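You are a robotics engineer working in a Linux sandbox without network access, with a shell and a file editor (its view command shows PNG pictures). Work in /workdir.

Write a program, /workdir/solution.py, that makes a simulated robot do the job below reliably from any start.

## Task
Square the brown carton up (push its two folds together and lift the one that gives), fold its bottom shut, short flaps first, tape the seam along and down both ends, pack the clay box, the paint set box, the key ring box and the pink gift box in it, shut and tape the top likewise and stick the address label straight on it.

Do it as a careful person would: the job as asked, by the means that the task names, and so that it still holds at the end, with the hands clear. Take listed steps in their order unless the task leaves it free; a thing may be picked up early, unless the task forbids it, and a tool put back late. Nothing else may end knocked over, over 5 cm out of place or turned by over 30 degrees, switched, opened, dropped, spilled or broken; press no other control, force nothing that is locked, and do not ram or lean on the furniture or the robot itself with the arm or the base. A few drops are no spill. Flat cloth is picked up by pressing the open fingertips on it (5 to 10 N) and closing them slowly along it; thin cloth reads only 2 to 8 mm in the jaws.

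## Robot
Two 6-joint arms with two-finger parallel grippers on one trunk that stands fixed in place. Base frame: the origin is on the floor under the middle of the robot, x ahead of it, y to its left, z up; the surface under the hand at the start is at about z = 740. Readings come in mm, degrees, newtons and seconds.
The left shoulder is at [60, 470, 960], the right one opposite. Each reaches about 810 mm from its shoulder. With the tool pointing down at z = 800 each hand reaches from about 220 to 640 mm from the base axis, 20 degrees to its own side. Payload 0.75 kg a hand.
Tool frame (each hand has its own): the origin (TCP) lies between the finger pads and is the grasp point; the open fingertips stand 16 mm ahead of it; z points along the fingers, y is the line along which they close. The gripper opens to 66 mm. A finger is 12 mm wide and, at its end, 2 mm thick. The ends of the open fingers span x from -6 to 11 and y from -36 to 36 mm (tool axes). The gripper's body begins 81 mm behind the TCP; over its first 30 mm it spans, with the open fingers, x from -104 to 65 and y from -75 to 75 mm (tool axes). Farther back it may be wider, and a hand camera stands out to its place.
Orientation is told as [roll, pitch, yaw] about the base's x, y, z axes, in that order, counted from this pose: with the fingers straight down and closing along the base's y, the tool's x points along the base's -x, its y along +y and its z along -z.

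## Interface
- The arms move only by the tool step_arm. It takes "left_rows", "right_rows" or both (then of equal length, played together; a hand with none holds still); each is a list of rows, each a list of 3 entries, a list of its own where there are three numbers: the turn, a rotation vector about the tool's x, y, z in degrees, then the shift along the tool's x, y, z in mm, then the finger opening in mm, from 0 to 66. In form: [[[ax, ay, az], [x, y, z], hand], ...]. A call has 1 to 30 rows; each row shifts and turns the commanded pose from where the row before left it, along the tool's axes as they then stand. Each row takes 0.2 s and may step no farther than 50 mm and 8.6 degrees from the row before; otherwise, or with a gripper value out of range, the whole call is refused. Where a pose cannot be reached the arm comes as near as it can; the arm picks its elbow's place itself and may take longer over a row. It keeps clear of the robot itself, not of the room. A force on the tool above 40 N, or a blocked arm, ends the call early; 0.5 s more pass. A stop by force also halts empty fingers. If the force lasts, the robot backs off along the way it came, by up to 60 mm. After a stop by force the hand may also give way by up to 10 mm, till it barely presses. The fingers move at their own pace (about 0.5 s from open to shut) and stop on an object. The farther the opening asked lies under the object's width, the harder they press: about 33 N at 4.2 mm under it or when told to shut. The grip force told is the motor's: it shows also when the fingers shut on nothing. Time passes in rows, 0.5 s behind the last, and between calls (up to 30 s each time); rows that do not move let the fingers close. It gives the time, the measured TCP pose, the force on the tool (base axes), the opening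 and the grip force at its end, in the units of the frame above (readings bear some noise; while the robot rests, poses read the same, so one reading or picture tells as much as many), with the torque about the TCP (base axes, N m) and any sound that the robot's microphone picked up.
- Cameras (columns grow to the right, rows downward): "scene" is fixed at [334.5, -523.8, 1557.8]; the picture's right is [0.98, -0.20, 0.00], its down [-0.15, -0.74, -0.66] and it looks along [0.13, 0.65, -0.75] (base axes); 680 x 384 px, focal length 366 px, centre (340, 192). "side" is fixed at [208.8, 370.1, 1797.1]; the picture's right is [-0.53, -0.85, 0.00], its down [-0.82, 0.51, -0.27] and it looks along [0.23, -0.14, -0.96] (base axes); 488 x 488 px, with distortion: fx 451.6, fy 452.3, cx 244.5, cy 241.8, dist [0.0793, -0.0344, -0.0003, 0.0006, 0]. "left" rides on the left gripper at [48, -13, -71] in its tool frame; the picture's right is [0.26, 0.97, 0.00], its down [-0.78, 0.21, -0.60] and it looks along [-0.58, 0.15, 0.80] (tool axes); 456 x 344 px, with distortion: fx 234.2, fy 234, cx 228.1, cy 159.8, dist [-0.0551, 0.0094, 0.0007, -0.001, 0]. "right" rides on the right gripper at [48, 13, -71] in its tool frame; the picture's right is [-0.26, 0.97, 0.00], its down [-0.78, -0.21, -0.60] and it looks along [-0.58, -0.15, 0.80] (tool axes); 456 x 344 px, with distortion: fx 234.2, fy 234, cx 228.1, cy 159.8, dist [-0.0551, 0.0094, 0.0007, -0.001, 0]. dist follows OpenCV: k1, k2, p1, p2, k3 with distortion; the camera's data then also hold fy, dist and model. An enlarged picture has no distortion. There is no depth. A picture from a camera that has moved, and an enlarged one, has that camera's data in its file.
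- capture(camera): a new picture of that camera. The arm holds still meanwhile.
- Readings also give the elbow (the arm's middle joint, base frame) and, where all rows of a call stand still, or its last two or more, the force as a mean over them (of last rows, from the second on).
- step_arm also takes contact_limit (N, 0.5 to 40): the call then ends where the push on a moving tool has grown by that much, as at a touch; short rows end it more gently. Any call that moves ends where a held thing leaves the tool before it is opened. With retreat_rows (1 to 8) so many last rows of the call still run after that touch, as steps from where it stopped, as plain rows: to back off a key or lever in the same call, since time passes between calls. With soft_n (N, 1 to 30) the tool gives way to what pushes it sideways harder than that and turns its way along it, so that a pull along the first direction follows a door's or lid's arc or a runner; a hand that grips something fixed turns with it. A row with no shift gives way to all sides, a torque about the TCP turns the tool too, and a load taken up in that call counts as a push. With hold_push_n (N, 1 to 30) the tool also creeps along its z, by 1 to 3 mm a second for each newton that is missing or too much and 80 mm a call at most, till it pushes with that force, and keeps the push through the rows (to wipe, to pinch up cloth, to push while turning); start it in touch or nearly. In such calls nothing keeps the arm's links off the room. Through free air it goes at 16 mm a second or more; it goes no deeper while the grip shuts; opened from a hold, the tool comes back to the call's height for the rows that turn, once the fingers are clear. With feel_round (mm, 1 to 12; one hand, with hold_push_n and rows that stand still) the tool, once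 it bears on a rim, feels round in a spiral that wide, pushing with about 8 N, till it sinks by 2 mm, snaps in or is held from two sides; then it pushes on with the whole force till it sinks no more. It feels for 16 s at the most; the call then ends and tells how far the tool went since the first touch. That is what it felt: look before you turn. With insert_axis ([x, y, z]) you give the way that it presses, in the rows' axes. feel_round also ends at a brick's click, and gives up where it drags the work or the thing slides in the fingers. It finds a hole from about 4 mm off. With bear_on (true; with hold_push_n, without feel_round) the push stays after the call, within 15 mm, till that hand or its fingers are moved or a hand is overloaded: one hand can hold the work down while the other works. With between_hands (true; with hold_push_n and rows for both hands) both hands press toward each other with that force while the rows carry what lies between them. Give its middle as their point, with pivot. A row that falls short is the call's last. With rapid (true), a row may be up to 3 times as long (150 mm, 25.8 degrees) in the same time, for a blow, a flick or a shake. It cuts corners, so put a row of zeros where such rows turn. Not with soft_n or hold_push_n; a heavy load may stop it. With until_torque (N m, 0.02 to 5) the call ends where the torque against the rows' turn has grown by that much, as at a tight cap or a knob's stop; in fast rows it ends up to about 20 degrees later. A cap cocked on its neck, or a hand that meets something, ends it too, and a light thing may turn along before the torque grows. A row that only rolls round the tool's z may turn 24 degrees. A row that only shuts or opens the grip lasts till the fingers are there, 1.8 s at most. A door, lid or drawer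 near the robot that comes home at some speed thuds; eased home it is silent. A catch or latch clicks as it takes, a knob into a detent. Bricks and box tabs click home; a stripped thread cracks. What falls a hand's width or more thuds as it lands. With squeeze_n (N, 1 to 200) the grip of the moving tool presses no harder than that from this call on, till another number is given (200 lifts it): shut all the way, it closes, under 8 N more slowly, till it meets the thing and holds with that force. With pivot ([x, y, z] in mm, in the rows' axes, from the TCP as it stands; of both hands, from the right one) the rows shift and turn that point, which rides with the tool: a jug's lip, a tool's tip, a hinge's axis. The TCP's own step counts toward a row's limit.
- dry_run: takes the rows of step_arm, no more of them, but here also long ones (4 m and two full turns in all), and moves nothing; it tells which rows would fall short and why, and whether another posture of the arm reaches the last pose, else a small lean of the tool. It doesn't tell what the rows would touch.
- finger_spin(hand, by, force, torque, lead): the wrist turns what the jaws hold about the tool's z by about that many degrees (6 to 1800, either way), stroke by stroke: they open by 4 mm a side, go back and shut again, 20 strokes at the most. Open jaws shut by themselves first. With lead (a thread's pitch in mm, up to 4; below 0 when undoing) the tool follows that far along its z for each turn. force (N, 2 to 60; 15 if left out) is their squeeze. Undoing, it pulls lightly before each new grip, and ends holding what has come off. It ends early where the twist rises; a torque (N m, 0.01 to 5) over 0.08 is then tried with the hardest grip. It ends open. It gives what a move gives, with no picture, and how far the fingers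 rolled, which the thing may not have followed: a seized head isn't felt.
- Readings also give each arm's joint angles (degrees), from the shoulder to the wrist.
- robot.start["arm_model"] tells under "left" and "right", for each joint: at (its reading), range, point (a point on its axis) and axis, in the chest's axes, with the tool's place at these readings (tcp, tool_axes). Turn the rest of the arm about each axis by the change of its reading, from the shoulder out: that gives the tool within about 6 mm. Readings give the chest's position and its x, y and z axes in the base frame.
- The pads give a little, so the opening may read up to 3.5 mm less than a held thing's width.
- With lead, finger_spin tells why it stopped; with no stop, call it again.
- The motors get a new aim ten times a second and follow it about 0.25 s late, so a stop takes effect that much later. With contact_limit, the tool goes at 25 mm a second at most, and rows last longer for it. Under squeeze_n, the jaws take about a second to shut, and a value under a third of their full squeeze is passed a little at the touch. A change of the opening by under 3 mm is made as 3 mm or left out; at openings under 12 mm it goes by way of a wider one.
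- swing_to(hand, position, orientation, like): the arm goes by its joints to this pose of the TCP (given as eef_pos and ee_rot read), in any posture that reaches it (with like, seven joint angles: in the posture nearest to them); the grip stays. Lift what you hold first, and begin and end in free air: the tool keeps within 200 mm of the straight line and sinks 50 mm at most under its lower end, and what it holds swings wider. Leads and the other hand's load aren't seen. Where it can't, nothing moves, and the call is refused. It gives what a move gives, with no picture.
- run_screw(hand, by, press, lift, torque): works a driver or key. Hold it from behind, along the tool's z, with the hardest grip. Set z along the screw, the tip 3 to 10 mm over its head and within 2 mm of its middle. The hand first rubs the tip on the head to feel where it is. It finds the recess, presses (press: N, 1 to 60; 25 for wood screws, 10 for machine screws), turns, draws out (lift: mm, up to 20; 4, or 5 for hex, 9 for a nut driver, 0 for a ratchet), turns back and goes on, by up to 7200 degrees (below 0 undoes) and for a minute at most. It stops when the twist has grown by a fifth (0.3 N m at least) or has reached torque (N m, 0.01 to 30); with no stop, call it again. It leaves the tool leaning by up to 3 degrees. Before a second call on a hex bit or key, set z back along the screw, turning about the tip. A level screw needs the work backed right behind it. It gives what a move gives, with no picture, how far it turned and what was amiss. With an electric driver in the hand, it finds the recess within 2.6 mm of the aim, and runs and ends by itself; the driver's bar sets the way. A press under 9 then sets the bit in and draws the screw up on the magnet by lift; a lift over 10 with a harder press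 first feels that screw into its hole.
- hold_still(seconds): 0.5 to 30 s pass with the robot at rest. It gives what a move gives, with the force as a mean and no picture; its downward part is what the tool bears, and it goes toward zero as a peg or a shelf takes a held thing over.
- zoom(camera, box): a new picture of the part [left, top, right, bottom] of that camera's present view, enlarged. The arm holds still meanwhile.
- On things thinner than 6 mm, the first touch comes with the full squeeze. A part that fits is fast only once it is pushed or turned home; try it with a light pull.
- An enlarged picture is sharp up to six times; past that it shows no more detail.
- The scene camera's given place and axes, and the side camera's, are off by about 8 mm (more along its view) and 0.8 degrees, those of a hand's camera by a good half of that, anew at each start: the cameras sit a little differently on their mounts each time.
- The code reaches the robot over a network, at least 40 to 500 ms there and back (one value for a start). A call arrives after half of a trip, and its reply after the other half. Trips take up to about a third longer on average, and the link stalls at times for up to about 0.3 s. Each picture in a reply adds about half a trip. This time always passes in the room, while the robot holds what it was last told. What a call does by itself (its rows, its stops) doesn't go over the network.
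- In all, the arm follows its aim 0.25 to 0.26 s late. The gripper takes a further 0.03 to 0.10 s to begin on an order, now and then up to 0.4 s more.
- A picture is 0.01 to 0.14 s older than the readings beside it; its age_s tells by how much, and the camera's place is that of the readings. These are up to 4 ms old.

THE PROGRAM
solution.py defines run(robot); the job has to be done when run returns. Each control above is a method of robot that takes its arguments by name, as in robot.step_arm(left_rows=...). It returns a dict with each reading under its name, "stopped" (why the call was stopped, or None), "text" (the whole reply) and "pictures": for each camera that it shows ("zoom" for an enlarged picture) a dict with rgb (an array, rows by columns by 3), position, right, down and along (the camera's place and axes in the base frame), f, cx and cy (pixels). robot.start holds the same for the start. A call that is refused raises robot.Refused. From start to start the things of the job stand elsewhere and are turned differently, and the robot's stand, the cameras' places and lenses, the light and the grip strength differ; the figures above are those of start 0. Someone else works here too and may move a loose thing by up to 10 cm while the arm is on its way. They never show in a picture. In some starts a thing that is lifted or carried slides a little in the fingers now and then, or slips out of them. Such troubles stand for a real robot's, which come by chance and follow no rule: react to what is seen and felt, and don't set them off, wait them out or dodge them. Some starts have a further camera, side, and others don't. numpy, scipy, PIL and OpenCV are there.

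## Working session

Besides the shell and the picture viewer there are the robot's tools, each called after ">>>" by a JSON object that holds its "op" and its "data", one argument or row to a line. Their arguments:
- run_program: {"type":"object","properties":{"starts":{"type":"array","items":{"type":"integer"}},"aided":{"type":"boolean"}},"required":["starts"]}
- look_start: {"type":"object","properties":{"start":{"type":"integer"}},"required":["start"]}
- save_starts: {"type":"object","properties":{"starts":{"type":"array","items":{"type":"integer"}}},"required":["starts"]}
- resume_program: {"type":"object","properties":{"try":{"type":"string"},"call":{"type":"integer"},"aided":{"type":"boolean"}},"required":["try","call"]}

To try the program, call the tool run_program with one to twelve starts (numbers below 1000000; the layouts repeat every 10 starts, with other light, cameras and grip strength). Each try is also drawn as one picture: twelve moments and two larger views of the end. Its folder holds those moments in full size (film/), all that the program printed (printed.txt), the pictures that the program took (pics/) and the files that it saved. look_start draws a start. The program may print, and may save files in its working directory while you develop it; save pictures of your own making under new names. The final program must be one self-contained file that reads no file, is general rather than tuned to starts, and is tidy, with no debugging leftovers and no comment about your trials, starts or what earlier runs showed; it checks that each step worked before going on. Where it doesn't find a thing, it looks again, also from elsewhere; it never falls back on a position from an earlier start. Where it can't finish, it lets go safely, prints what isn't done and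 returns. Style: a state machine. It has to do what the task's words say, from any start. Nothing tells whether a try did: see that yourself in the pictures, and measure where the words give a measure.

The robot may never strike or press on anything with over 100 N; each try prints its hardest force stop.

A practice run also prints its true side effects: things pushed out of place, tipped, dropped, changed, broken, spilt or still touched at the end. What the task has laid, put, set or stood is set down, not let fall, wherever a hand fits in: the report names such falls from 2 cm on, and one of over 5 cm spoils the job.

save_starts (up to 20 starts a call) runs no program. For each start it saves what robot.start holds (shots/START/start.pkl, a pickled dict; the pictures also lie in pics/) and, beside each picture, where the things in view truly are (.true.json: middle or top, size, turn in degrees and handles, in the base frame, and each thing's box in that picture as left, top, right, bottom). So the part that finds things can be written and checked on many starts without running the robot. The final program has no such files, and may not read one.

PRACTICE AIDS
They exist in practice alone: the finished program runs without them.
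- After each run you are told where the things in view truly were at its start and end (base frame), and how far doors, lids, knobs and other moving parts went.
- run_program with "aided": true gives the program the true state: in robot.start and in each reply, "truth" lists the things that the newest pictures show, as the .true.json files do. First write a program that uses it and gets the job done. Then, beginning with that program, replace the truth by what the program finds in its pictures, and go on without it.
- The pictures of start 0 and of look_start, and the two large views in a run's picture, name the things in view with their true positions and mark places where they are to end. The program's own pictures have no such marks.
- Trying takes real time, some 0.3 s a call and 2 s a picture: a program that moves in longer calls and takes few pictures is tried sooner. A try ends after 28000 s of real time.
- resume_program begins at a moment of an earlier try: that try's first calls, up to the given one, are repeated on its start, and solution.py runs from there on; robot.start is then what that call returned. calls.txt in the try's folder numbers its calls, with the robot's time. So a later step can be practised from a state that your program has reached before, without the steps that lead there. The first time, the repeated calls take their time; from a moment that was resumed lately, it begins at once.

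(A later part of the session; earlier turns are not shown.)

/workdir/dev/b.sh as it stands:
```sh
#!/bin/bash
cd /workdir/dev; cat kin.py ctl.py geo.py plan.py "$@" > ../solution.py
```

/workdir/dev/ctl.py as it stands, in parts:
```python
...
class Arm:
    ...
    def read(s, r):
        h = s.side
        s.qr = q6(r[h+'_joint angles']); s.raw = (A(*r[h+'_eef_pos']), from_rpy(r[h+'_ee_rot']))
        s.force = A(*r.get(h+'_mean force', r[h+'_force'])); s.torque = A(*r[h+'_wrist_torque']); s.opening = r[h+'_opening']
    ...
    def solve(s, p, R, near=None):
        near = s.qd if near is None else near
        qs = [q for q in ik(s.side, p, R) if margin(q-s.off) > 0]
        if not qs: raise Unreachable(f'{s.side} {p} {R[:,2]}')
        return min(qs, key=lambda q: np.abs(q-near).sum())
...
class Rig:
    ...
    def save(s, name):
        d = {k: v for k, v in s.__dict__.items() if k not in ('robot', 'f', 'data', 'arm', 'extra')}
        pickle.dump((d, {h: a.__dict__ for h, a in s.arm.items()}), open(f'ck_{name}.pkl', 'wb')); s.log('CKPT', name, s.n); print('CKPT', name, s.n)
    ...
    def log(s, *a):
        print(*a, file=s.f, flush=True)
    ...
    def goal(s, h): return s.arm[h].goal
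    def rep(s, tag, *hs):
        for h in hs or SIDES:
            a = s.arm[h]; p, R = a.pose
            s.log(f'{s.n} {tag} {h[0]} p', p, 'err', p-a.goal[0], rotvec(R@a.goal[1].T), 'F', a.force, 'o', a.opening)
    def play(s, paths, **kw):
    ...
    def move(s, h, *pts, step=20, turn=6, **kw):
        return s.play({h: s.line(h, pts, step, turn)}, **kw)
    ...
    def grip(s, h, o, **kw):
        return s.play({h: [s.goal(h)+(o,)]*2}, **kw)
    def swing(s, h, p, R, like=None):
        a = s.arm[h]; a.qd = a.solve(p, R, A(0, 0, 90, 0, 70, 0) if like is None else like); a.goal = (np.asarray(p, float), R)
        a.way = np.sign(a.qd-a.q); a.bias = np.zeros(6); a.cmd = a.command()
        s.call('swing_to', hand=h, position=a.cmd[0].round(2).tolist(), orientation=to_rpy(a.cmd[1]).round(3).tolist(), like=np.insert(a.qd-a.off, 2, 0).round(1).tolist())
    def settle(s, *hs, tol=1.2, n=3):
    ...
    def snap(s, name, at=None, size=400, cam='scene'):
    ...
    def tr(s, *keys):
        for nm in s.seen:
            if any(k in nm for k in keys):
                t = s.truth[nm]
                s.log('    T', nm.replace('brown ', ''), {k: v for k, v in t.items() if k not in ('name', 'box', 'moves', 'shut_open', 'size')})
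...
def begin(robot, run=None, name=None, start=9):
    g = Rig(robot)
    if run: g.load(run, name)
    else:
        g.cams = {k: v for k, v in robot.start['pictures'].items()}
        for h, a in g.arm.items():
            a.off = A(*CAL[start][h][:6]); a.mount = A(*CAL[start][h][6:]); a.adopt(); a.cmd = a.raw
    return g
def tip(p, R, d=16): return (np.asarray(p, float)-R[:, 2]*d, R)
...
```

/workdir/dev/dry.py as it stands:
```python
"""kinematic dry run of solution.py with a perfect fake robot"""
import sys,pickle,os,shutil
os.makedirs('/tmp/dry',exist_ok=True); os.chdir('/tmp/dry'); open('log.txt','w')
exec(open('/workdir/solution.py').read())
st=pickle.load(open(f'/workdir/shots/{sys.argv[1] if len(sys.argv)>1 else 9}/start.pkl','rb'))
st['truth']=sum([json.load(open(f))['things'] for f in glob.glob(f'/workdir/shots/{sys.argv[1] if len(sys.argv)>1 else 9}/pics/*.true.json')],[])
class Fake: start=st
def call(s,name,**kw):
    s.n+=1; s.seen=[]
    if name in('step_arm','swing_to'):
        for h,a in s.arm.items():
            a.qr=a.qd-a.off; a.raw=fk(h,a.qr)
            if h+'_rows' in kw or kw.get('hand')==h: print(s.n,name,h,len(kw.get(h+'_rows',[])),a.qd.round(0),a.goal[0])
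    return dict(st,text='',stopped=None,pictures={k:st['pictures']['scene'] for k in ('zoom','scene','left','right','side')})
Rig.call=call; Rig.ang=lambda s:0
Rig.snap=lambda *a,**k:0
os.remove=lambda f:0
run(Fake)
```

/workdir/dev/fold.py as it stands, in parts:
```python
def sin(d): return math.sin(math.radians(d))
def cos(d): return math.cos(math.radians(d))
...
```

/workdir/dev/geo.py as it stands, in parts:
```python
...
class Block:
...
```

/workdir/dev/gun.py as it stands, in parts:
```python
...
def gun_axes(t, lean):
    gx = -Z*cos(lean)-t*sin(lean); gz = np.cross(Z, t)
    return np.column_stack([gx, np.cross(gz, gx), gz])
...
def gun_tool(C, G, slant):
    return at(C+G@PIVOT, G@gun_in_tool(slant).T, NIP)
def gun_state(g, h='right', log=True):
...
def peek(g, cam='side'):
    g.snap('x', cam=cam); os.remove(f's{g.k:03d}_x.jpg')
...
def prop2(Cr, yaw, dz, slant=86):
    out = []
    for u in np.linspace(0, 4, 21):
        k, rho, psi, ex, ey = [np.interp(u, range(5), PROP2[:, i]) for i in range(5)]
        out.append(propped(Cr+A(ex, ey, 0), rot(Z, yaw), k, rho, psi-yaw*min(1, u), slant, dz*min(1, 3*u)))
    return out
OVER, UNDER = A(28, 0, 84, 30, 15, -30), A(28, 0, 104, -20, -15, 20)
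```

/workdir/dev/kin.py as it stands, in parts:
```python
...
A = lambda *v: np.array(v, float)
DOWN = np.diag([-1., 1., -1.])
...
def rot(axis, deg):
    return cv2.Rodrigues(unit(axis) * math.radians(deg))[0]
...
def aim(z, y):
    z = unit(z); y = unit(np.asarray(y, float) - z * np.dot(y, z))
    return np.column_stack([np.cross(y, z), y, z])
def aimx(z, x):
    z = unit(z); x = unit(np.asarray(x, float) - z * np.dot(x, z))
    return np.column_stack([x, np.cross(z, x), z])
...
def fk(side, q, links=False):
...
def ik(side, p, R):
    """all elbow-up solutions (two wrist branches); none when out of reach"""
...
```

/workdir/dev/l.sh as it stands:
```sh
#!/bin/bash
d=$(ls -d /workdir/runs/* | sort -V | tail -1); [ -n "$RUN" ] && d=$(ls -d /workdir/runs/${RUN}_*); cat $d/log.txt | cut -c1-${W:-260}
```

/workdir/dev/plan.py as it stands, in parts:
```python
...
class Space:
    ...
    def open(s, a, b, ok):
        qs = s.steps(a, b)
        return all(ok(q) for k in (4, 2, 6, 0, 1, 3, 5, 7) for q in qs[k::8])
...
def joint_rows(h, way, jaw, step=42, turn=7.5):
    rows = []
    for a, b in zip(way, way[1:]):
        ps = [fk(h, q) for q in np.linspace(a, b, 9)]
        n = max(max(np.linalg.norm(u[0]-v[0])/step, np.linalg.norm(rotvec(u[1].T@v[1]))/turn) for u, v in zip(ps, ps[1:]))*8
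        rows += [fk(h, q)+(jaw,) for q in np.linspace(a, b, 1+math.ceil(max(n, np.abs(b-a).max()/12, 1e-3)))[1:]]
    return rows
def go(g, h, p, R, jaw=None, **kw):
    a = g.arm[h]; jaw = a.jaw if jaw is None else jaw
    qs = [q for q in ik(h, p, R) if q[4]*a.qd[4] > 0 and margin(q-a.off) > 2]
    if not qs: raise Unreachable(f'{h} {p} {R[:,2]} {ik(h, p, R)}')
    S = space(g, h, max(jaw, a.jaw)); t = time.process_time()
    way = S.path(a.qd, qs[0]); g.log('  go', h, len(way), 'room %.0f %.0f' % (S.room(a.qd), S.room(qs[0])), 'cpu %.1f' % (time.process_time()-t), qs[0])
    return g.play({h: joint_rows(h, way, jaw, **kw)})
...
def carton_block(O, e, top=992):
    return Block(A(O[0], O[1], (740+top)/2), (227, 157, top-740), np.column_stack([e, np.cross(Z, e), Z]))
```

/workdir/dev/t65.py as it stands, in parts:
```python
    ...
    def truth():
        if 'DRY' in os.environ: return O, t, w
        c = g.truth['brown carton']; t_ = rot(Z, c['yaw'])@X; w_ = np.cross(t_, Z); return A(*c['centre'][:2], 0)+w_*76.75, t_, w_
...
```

View /workdir/pics/m.png

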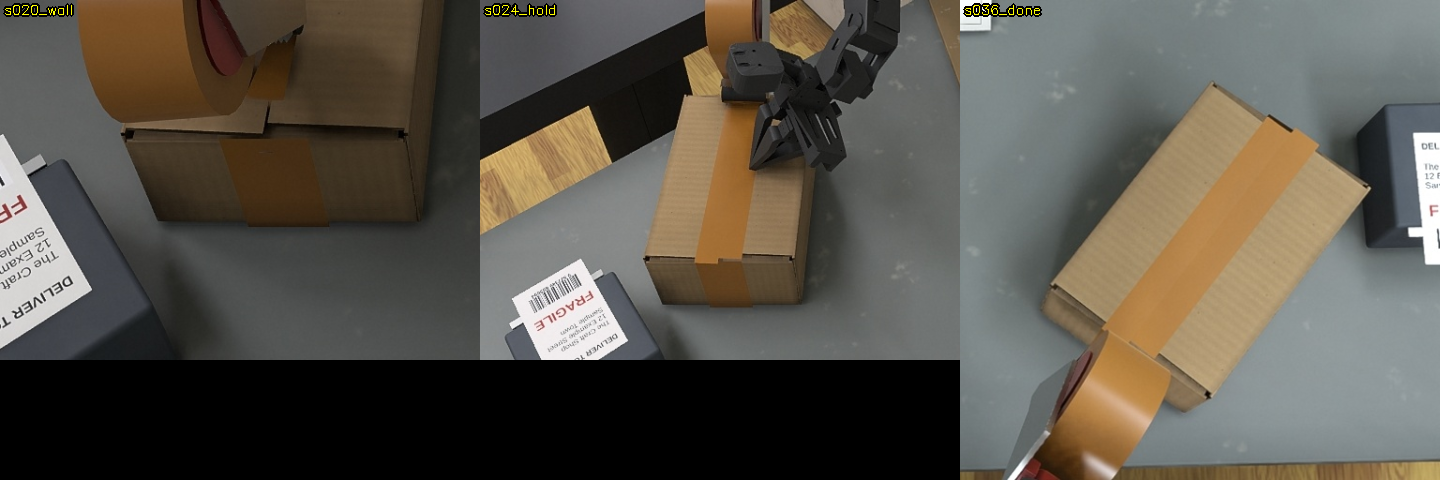

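```bash
cd /workdir/dev
cat > t72.py <<'E'
def run(robot):
    g = begin(robot, '085', 'cut'); a = g.arm['right']
    O, t = A(435, -28, 0), rot(Z, 140)@X; w = np.cross(t, Z); top = 844.6
    p, R = gun_tool(O+t*60+Z*(top+90), gun_axes(t, 10), 85); g.move('right', (p, R), step=20, turn=4)
    g.play({'right': joint_rows('right', [a.qd, UNDER], 0, 30, 5)}); g.swing('right', *fk('right', OVER), like=OVER); peek(g); gun_state(g)
    pr = prop2(g.Cr, g.yaw, 1)[::-1]; q = a.solve(pr[0][0]+Z*60, pr[0][1], A(-20, 35, 88, 70, 95, -140))
    g.play({'right': joint_rows('right', [a.qd, A(5, 10, 80, 84, 60, -95), q], 0, 30, 5)}); peek(g); gun_state(g)
    g.move('right', pr[0], step=10); a.load = (.4, NIP); a.held = None; a.point = A(0, 0, 16)
    g.move('right', *pr[1:], step=12); peek(g); gun_state(g)
    a.load = (0, NIP); g.grip('right', 50, squeeze_n=200); p, R = g.goal('right'); g.move('right', (p-R[:, 2]*80,)); g.snap('gun', cam='right'); g.tr('gun')
    g.save('nogun'); g.extra = [carton_block(O, t, top+2), Block((460, -410, 770), (330, 130, 60))]
    L = A(412, -250, 815)
    for az, pitch, d in ((30, 50, 130), (30, 25, 110), (55, 25, 110)):
        z = rot(Z, az)@A(cos(pitch), 0, -sin(pitch))
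        g.go('right', L-z*d+Z*10, aimx(z, -Z), 66); r = g.snap('label', cam='right'); g.tr('label')
    g.snap('label', L, 200); g.snap('label', L, 200, 'side'); g.log(g.truth['address label'], g.truth['label feeder']); g.save('look')
E
./b.sh fold.py gun.py tt.py t72.py; DRY=1 python3 dry.py 9 2>&1 | cut -c1-140 | tail -18
```

```text
526 step_arm right 12 [ 59.   9.  99.  36. -17. -44.] [ 392.9   16.5 1132.2]
527 step_arm right 10 [ 28.   0. 104. -20. -15.  20.] [ 537.4 -196.1 1187.8]
528 swing_to right 0 [ 28.   0.  84.  30.  15. -30.] [ 537.9 -186.6 1267. ]
529 step_arm right 23 [ -26.   32.   84.   71.  101. -135.] [ 515.2 -484.3 1011.1]
530 step_arm right 6 [ -26.   38.   87.   70.   98. -143.] [ 515.2 -484.3  951.1]
531 step_arm right 30 [   7.   23.  109.    3.   60. -154.] [ 408.9 -415.2  817.5]
532 step_arm right 6 [   9.   23.  123.   -2.   30. -160.] [ 407.9 -420.5  762. ]
533 step_arm right 2 [   9.   23.  123.   -2.   30. -160.] [ 407.9 -420.5  762. ]
534 step_arm right 4 [   9.   10.  122.   -2.   44. -161.] [ 402.4 -419.6  841.8]
CKPT nogun 534
535 step_arm right 21 [ 34. -17. 146. -13.  12.  16.] [ 339.6 -291.8  924.6]
Traceback (most recent call last):
  File "/workdir/dev/dry.py", line 18, in <module>
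    run(Fake)
    ~~~^^^^^^
  File "<string>", line 445, in run
  File "<string>", line 330, in go
Unreachable: right [ 325.7 -299.8  871.5] [ 0.8  0.5 -0.4] [array([  36.2,    5.7,  165.6, -173.3,   56.4,  178.9]), array([ 36.2,   5.7, 16
```

```bash
cd /workdir/dev; python3 - <<'E'
s=open('t72.py').read()
s=s[:s.index("    for az, pitch")]+'''    g.go('right', L+A(10, 0, 90), rot(Y, -20)@DOWN, 66); g.snap('label', cam='right'); g.tr('label')
    z = rot(Z, 50)@A(cos(28), 0, -sin(28))
    for sg in (1, -1): g.log(sg, ik('right', L-z*50, aim(z, sg*Z)))
    g.swing('right', L-z*50+Z*60, aim(z, Z), like=A(30, 10, 140, -20, -50, 100)); g.move('right', (L-z*50,)); g.snap('label', cam='right'); g.rep('near', 'right')
    g.snap('label', L, 200); g.snap('label', L, 200, 'side'); g.log(g.truth['address label'], g.truth['label feeder']); g.save('look')
'''
open('t72.py','w').write(s)
E
./b.sh fold.py gun.py tt.py t72.py; DRY=1 python3 dry.py 9 2>&1 | cut -c1-140 | tail -5; grep array /tmp/dry/log.txt
```

```text
CKPT nogun 534
535 step_arm right 24 [ 37.  10. 111. -17.  44.  48.] [ 422. -250.  905.]
536 swing_to right 0 [ 14.   3. 149. -52. -41. 115.] [ 383.6 -283.8  898.5]
537 step_arm right 3 [ 14.  19. 149. -41. -52.  99.] [ 383.6 -283.8  838.5]
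CKPT look 537
1 [array([ 13.6,  18.5, 149.1, 138.6,  52.4, -80.8]), array([ 13.6,  18.5, 149.1, -41.4, -52.4,  99.2])]
-1 [array([ 13.6,  18.5, 149.1, 138.6,  52.4,  99.2]), array([ 13.6,  18.5, 149.1, -41.4, -52.4, -80.8])]
```

>>> {"op": "resume_program", "data": {
  "try": "runs/085_start9",
  "call": 525,
  "aided": true
}}

```text
start 9: the program ran to its end; ended at 855 s after 20 calls; force stops 0; side effects: key ring box was let fall 5 cm into its place; picture: runs/086_start9/film.png
truly, at the start (base frame, mm): brown carton middle [430.0, 100.0, 742.0], turned -90.0 degrees; clay box middle [344.0, 476.0, 765.0], turned 67.0 degrees; brown carton inside top [385.0, 100.0, 818.0], turned -90.0 degrees; paint set box middle [415.0, 441.0, 763.0], turned 60.0 degrees; key ring box middle [487.0, 406.0, 761.0], turned 70.0 degrees; pink gift box middle [559.0, 371.0, 767.0], turned 57.0 degrees; address label middle [469.0, -250.0, 815.0], turned -90.0 degrees; brown carton back bottom flap middle [341.0, -50.0, 751.0], turned to 0.0 degrees (shut 90.0, open 0.0); brown carton back wall middle [430.0, -50.0, 751.0], turned to 178.0 degrees (shut 90.0, open 0.0); brown carton front bottom flap middle [341.0, 100.0, 742.0], turned to 0.0 degrees (shut 90.0, open 0.0); brown carton left bottom flap middle [345.0, 135.0, 748.0], turned to 0.0 degrees (shut 90.0, open 0.0); order ware board middle [449.0, 419.0, 744.0], turned 64.0 degrees; brown carton left wall middle [430.0, 135.0, 748.0], turned to 2.0 degrees (shut 90.0, open 0.0); door lever middle [89.0, 671.0, 1021.0], turned to -0.0 degrees (shut 0.0, open 40.0); brown carton back top flap middle [519.0, -50.0, 751.0], turned to 0.0 degrees (shut 90.0, open 0.0); brown carton front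 top flap middle [519.0, 100.0, 742.0], turned to 0.0 degrees (shut 90.0, open 0.0)
truly, at the end (base frame, mm): brown carton middle [386.0, -90.0, 792.0], turned 140.0 degrees; paint set box middle [379.0, 484.0, 763.0], turned 66.0 degrees; address label middle [469.0, -250.0, 815.0], turned -90.0 degrees; label feeder middle [495.0, -250.0, 777.0], turned -90.0 degrees; red tape gun middle [477.0, -415.0, 769.0], turned -10.0 degrees; brown carton front top flap middle [411.0, -61.0, 843.0], turned to 90.4 degrees (shut 90.0, open 0.0); brown carton left top flap middle [489.0, -78.0, 833.0], turned to 100.0 degrees (shut 90.0, open 0.0); brown carton left wall middle [519.0, -100.0, 792.0], turned to 87.5 degrees (shut 90.0, open 0.0); brown carton front bottom flap middle [411.0, -61.0, 742.0], turned to 90.0 degrees (shut 90.0, open 0.0); order ware board middle [449.0, 419.0, 744.0], turned 64.0 degrees; brown carton back top flap middle [455.0, 3.0, 843.0], turned to 90.6 degrees (shut 90.0, open 0.0); brown carton right top flap middle [377.0, 20.0, 832.0], turned to 100.0 degrees (shut 90.0, open 0.0); brown carton right wall middle [347.0, 43.0, 792.0], turned to 87.5 degrees (shut 90.0, open 0.0); brown carton back wall middle [480.0, 32.0, 792.0], turned to 92.5 degrees (shut 90.0, open 0.0); carton leaflet middle [755.0, 350.0, 873.0], turned -90.0 degrees
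truly, parts that move: brown carton back bottom flap turns from 90 (shut) to 0 (open) degrees: 0 at the start, 0 to 0 on the way, 0 at the end; brown carton back wall turns from 90 (shut) to 0 (open) degrees: 178 at the start, 92.5 to 178 on the way, 92.5 at the end; brown carton front bottom flap turns from 90 (shut) to 0 (open) degrees: 0 at the start, 0 to 90 on the way, 90 at the end; brown carton left bottom flap turns from 90 (shut) to 0 (open) degrees: 0 at the start, 0 to 0 on the way, 0 at the end; brown carton left wall turns from 90 (shut) to 0 (open) degrees: 2 at the start, 2 to 87.5 on the way, 87.5 at the end; door lever turns from 0 (shut) to 40 (open) degrees: -0 at the start, -0 to -0 on the way, -0 at the end; brown carton back top flap turns from 90 (shut) to 0 (open) degrees: 0 at the start, 0 to 90.6 on the way, 90.6 at the end; brown carton front top flap turns from 90 (shut) to 0 (open) degrees: 0 at the start, 0 to 90.6 on the way, 90.4 at the end
CKPT nogun 538
CKPT look 545
```

```bash
cd /workdir/dev; W=400 ./l.sh ; python3 mos.py 3 600 's0*.jpg'
```

```text
    gun slant 78.2 inplane -1.9 pivot in gun [-205.1   31.7  -15.6] open 21.9 roller [ 521.8 -148.8 1058.7] seen
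    gun slant 76.1 inplane -1.4 pivot in gun [-204.8   29.   -15.4] open 21.9 roller [ 531.3 -488.5  803.9] seen
    gun slant 84.7 inplane -0.2 pivot in gun [-205.8   30.4  -16.6] open 21.9 roller [ 608.  -486.5  766.8] seen
    T red tape gun {'centre': [477.0, -415.0, 769.0], 'yaw': -10.0, 'tilt': 0, 'foot_top_z': [740.0, 798.0], 'handles': [[382.0, -415.0, 769.0]]}
CKPT nogun 538
  go right 2 room 23 70 cpu 0.0 [ 36.8   9.6 111.1 -17.1  44.4  47.5]
    T address label {'centre': [469.0, -250.0, 815.0], 'yaw': -90.0, 'tilt': 0, 'foot_top_z': [814.0, 816.0]}
    T label feeder {'centre': [495.0, -250.0, 777.0], 'yaw': -90.0, 'tilt': 0, 'foot_top_z': [740.0, 815.0]}
1 [array([ 13.6,  18.5, 149.1, 138.6,  52.4, -80.8]), array([ 13.6,  18.5, 149.1, -41.4, -52.4,  99.2])]
-1 [array([ 13.6,  18.5, 149.1, 138.6,  52.4,  99.2]), array([ 13.6,  18.5, 149.1, -41.4, -52.4, -80.8])]
543 near r p [ 383.9 -284.6  836.1] err [ 0.3 -0.7 -2.4] [0.  0.5 0.2] F [-4.7 -1.3  4.9] o 65.9
{'name': 'address label', 'centre': [469.0, -250.0, 815.0], 'size': [76.0, 114.0, 0.0], 'yaw': -90.0, 'tilt': 0, 'foot_top_z': [814.0, 816.0]} {'name': 'label feeder', 'centre': [495.0, -250.0, 777.0], 'size': [120.0, 118.0, 75.0], 'yaw': -90.0, 'tilt': 0, 'foot_top_z': [740.0, 815.0]}
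CKPT look 545
/workdir/runs/086_start9 5 (1052, 1800, 3)
```

View /workdir/pics/m.png

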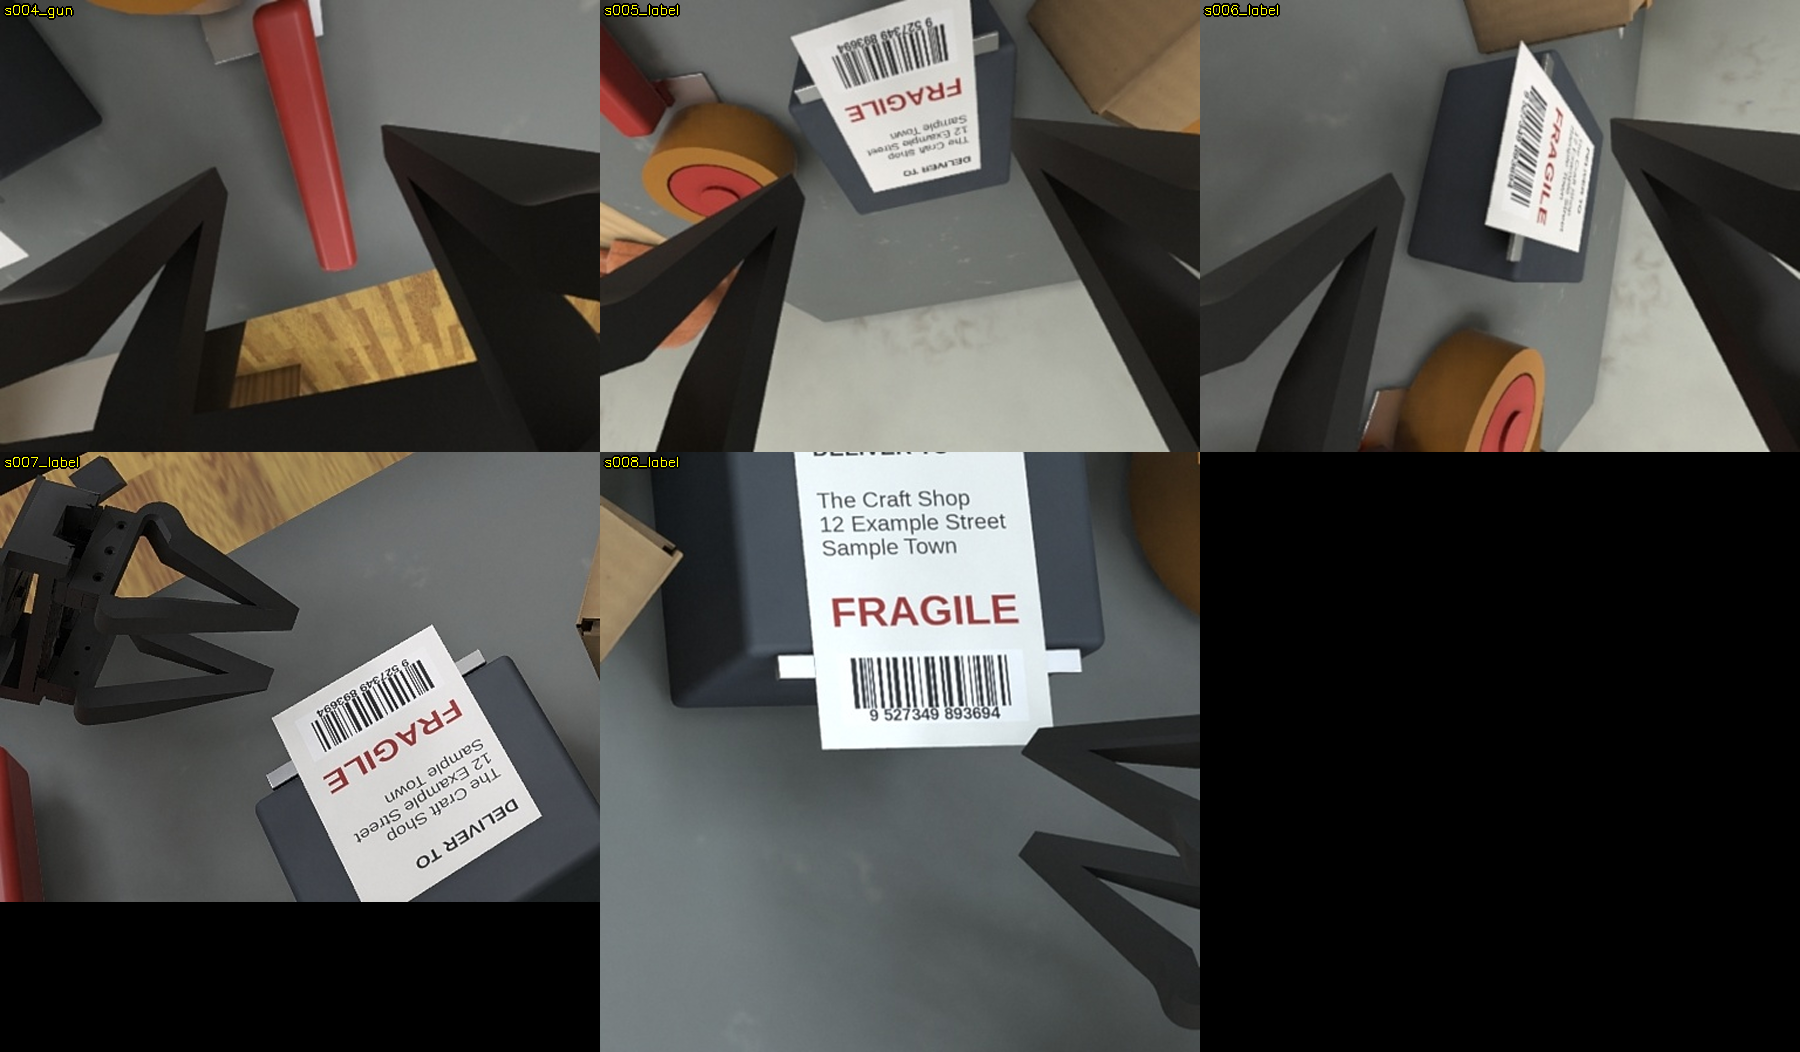

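```bash
cd /workdir/dev
cat > t73.py <<'E'
def run(robot):
    g = begin(robot, '086', 'look'); a = g.arm['right']
    O, t = A(435, -28, 0), rot(Z, 140)@X; w = np.cross(t, Z); top = 844.6
    def hold(edge, az, slope, al=30, inset=11, off=-8):
        L = rot(Z, az)@rot(Y, slope); z = L@rot(Z, al)@X
        return tip(edge+L@A(inset, off, 0), aim(z, L@Z))
    def look(n, C): g.snap(n, C, 260); g.snap(n, C, 260, 'side'); g.snap(n, cam='right'); g.tr('label'); g.rep(n, 'right'); g.log(a.q)
    E = A(412, -250, 815); p, R = hold(E+Z*4, 0, 27)
    g.move('right', (p-X*30, R, 26)); g.move('right', (p, R), step=5); g.settle('right'); g.grip('right', 0); look('pinch', E+X*40)
    g.move('right', (p+Z*12-X*5,), (p+Z*35-X*12,), step=4); look('peel', E+X*40)
    g.move('right', (p+Z*60-X*30,), (p+Z*110-X*30,), step=6); look('up', E+Z*80)
    g.save('held')
    g.move('right', hold(O+t*57-w*25+Z*(top+110), -40, 22)); look('over', O+Z*920); g.save('over')
E
./b.sh fold.py gun.py tt.py t73.py; DRY=1 python3 dry.py 9 2>&1 | cut -c1-140 | tail -9
```

```text
546 step_arm right 5 [ 32.  27. 152.  -1. -66. 104.] [ 379.5 -266.   820.3]
547 step_arm right 6 [ 28.  28. 147.  -5. -61. 105.] [ 409.5 -266.   820.3]
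548 step_arm right 2 [ 28.  28. 147.  -5. -61. 105.] [ 409.5 -266.   820.3]
549 step_arm right 11 [ 30.  18. 150.  -4. -55. 105.] [ 397.5 -266.   855.3]
550 step_arm right 15 [ 32.  -4. 153.  -1. -35. 105.] [ 379.5 -266.   930.3]
CKPT held 550
551 step_arm right 13 [ 76.  37.  82. 104. -76.  38.] [363.  -21.1 955.7]
CKPT over 551
```

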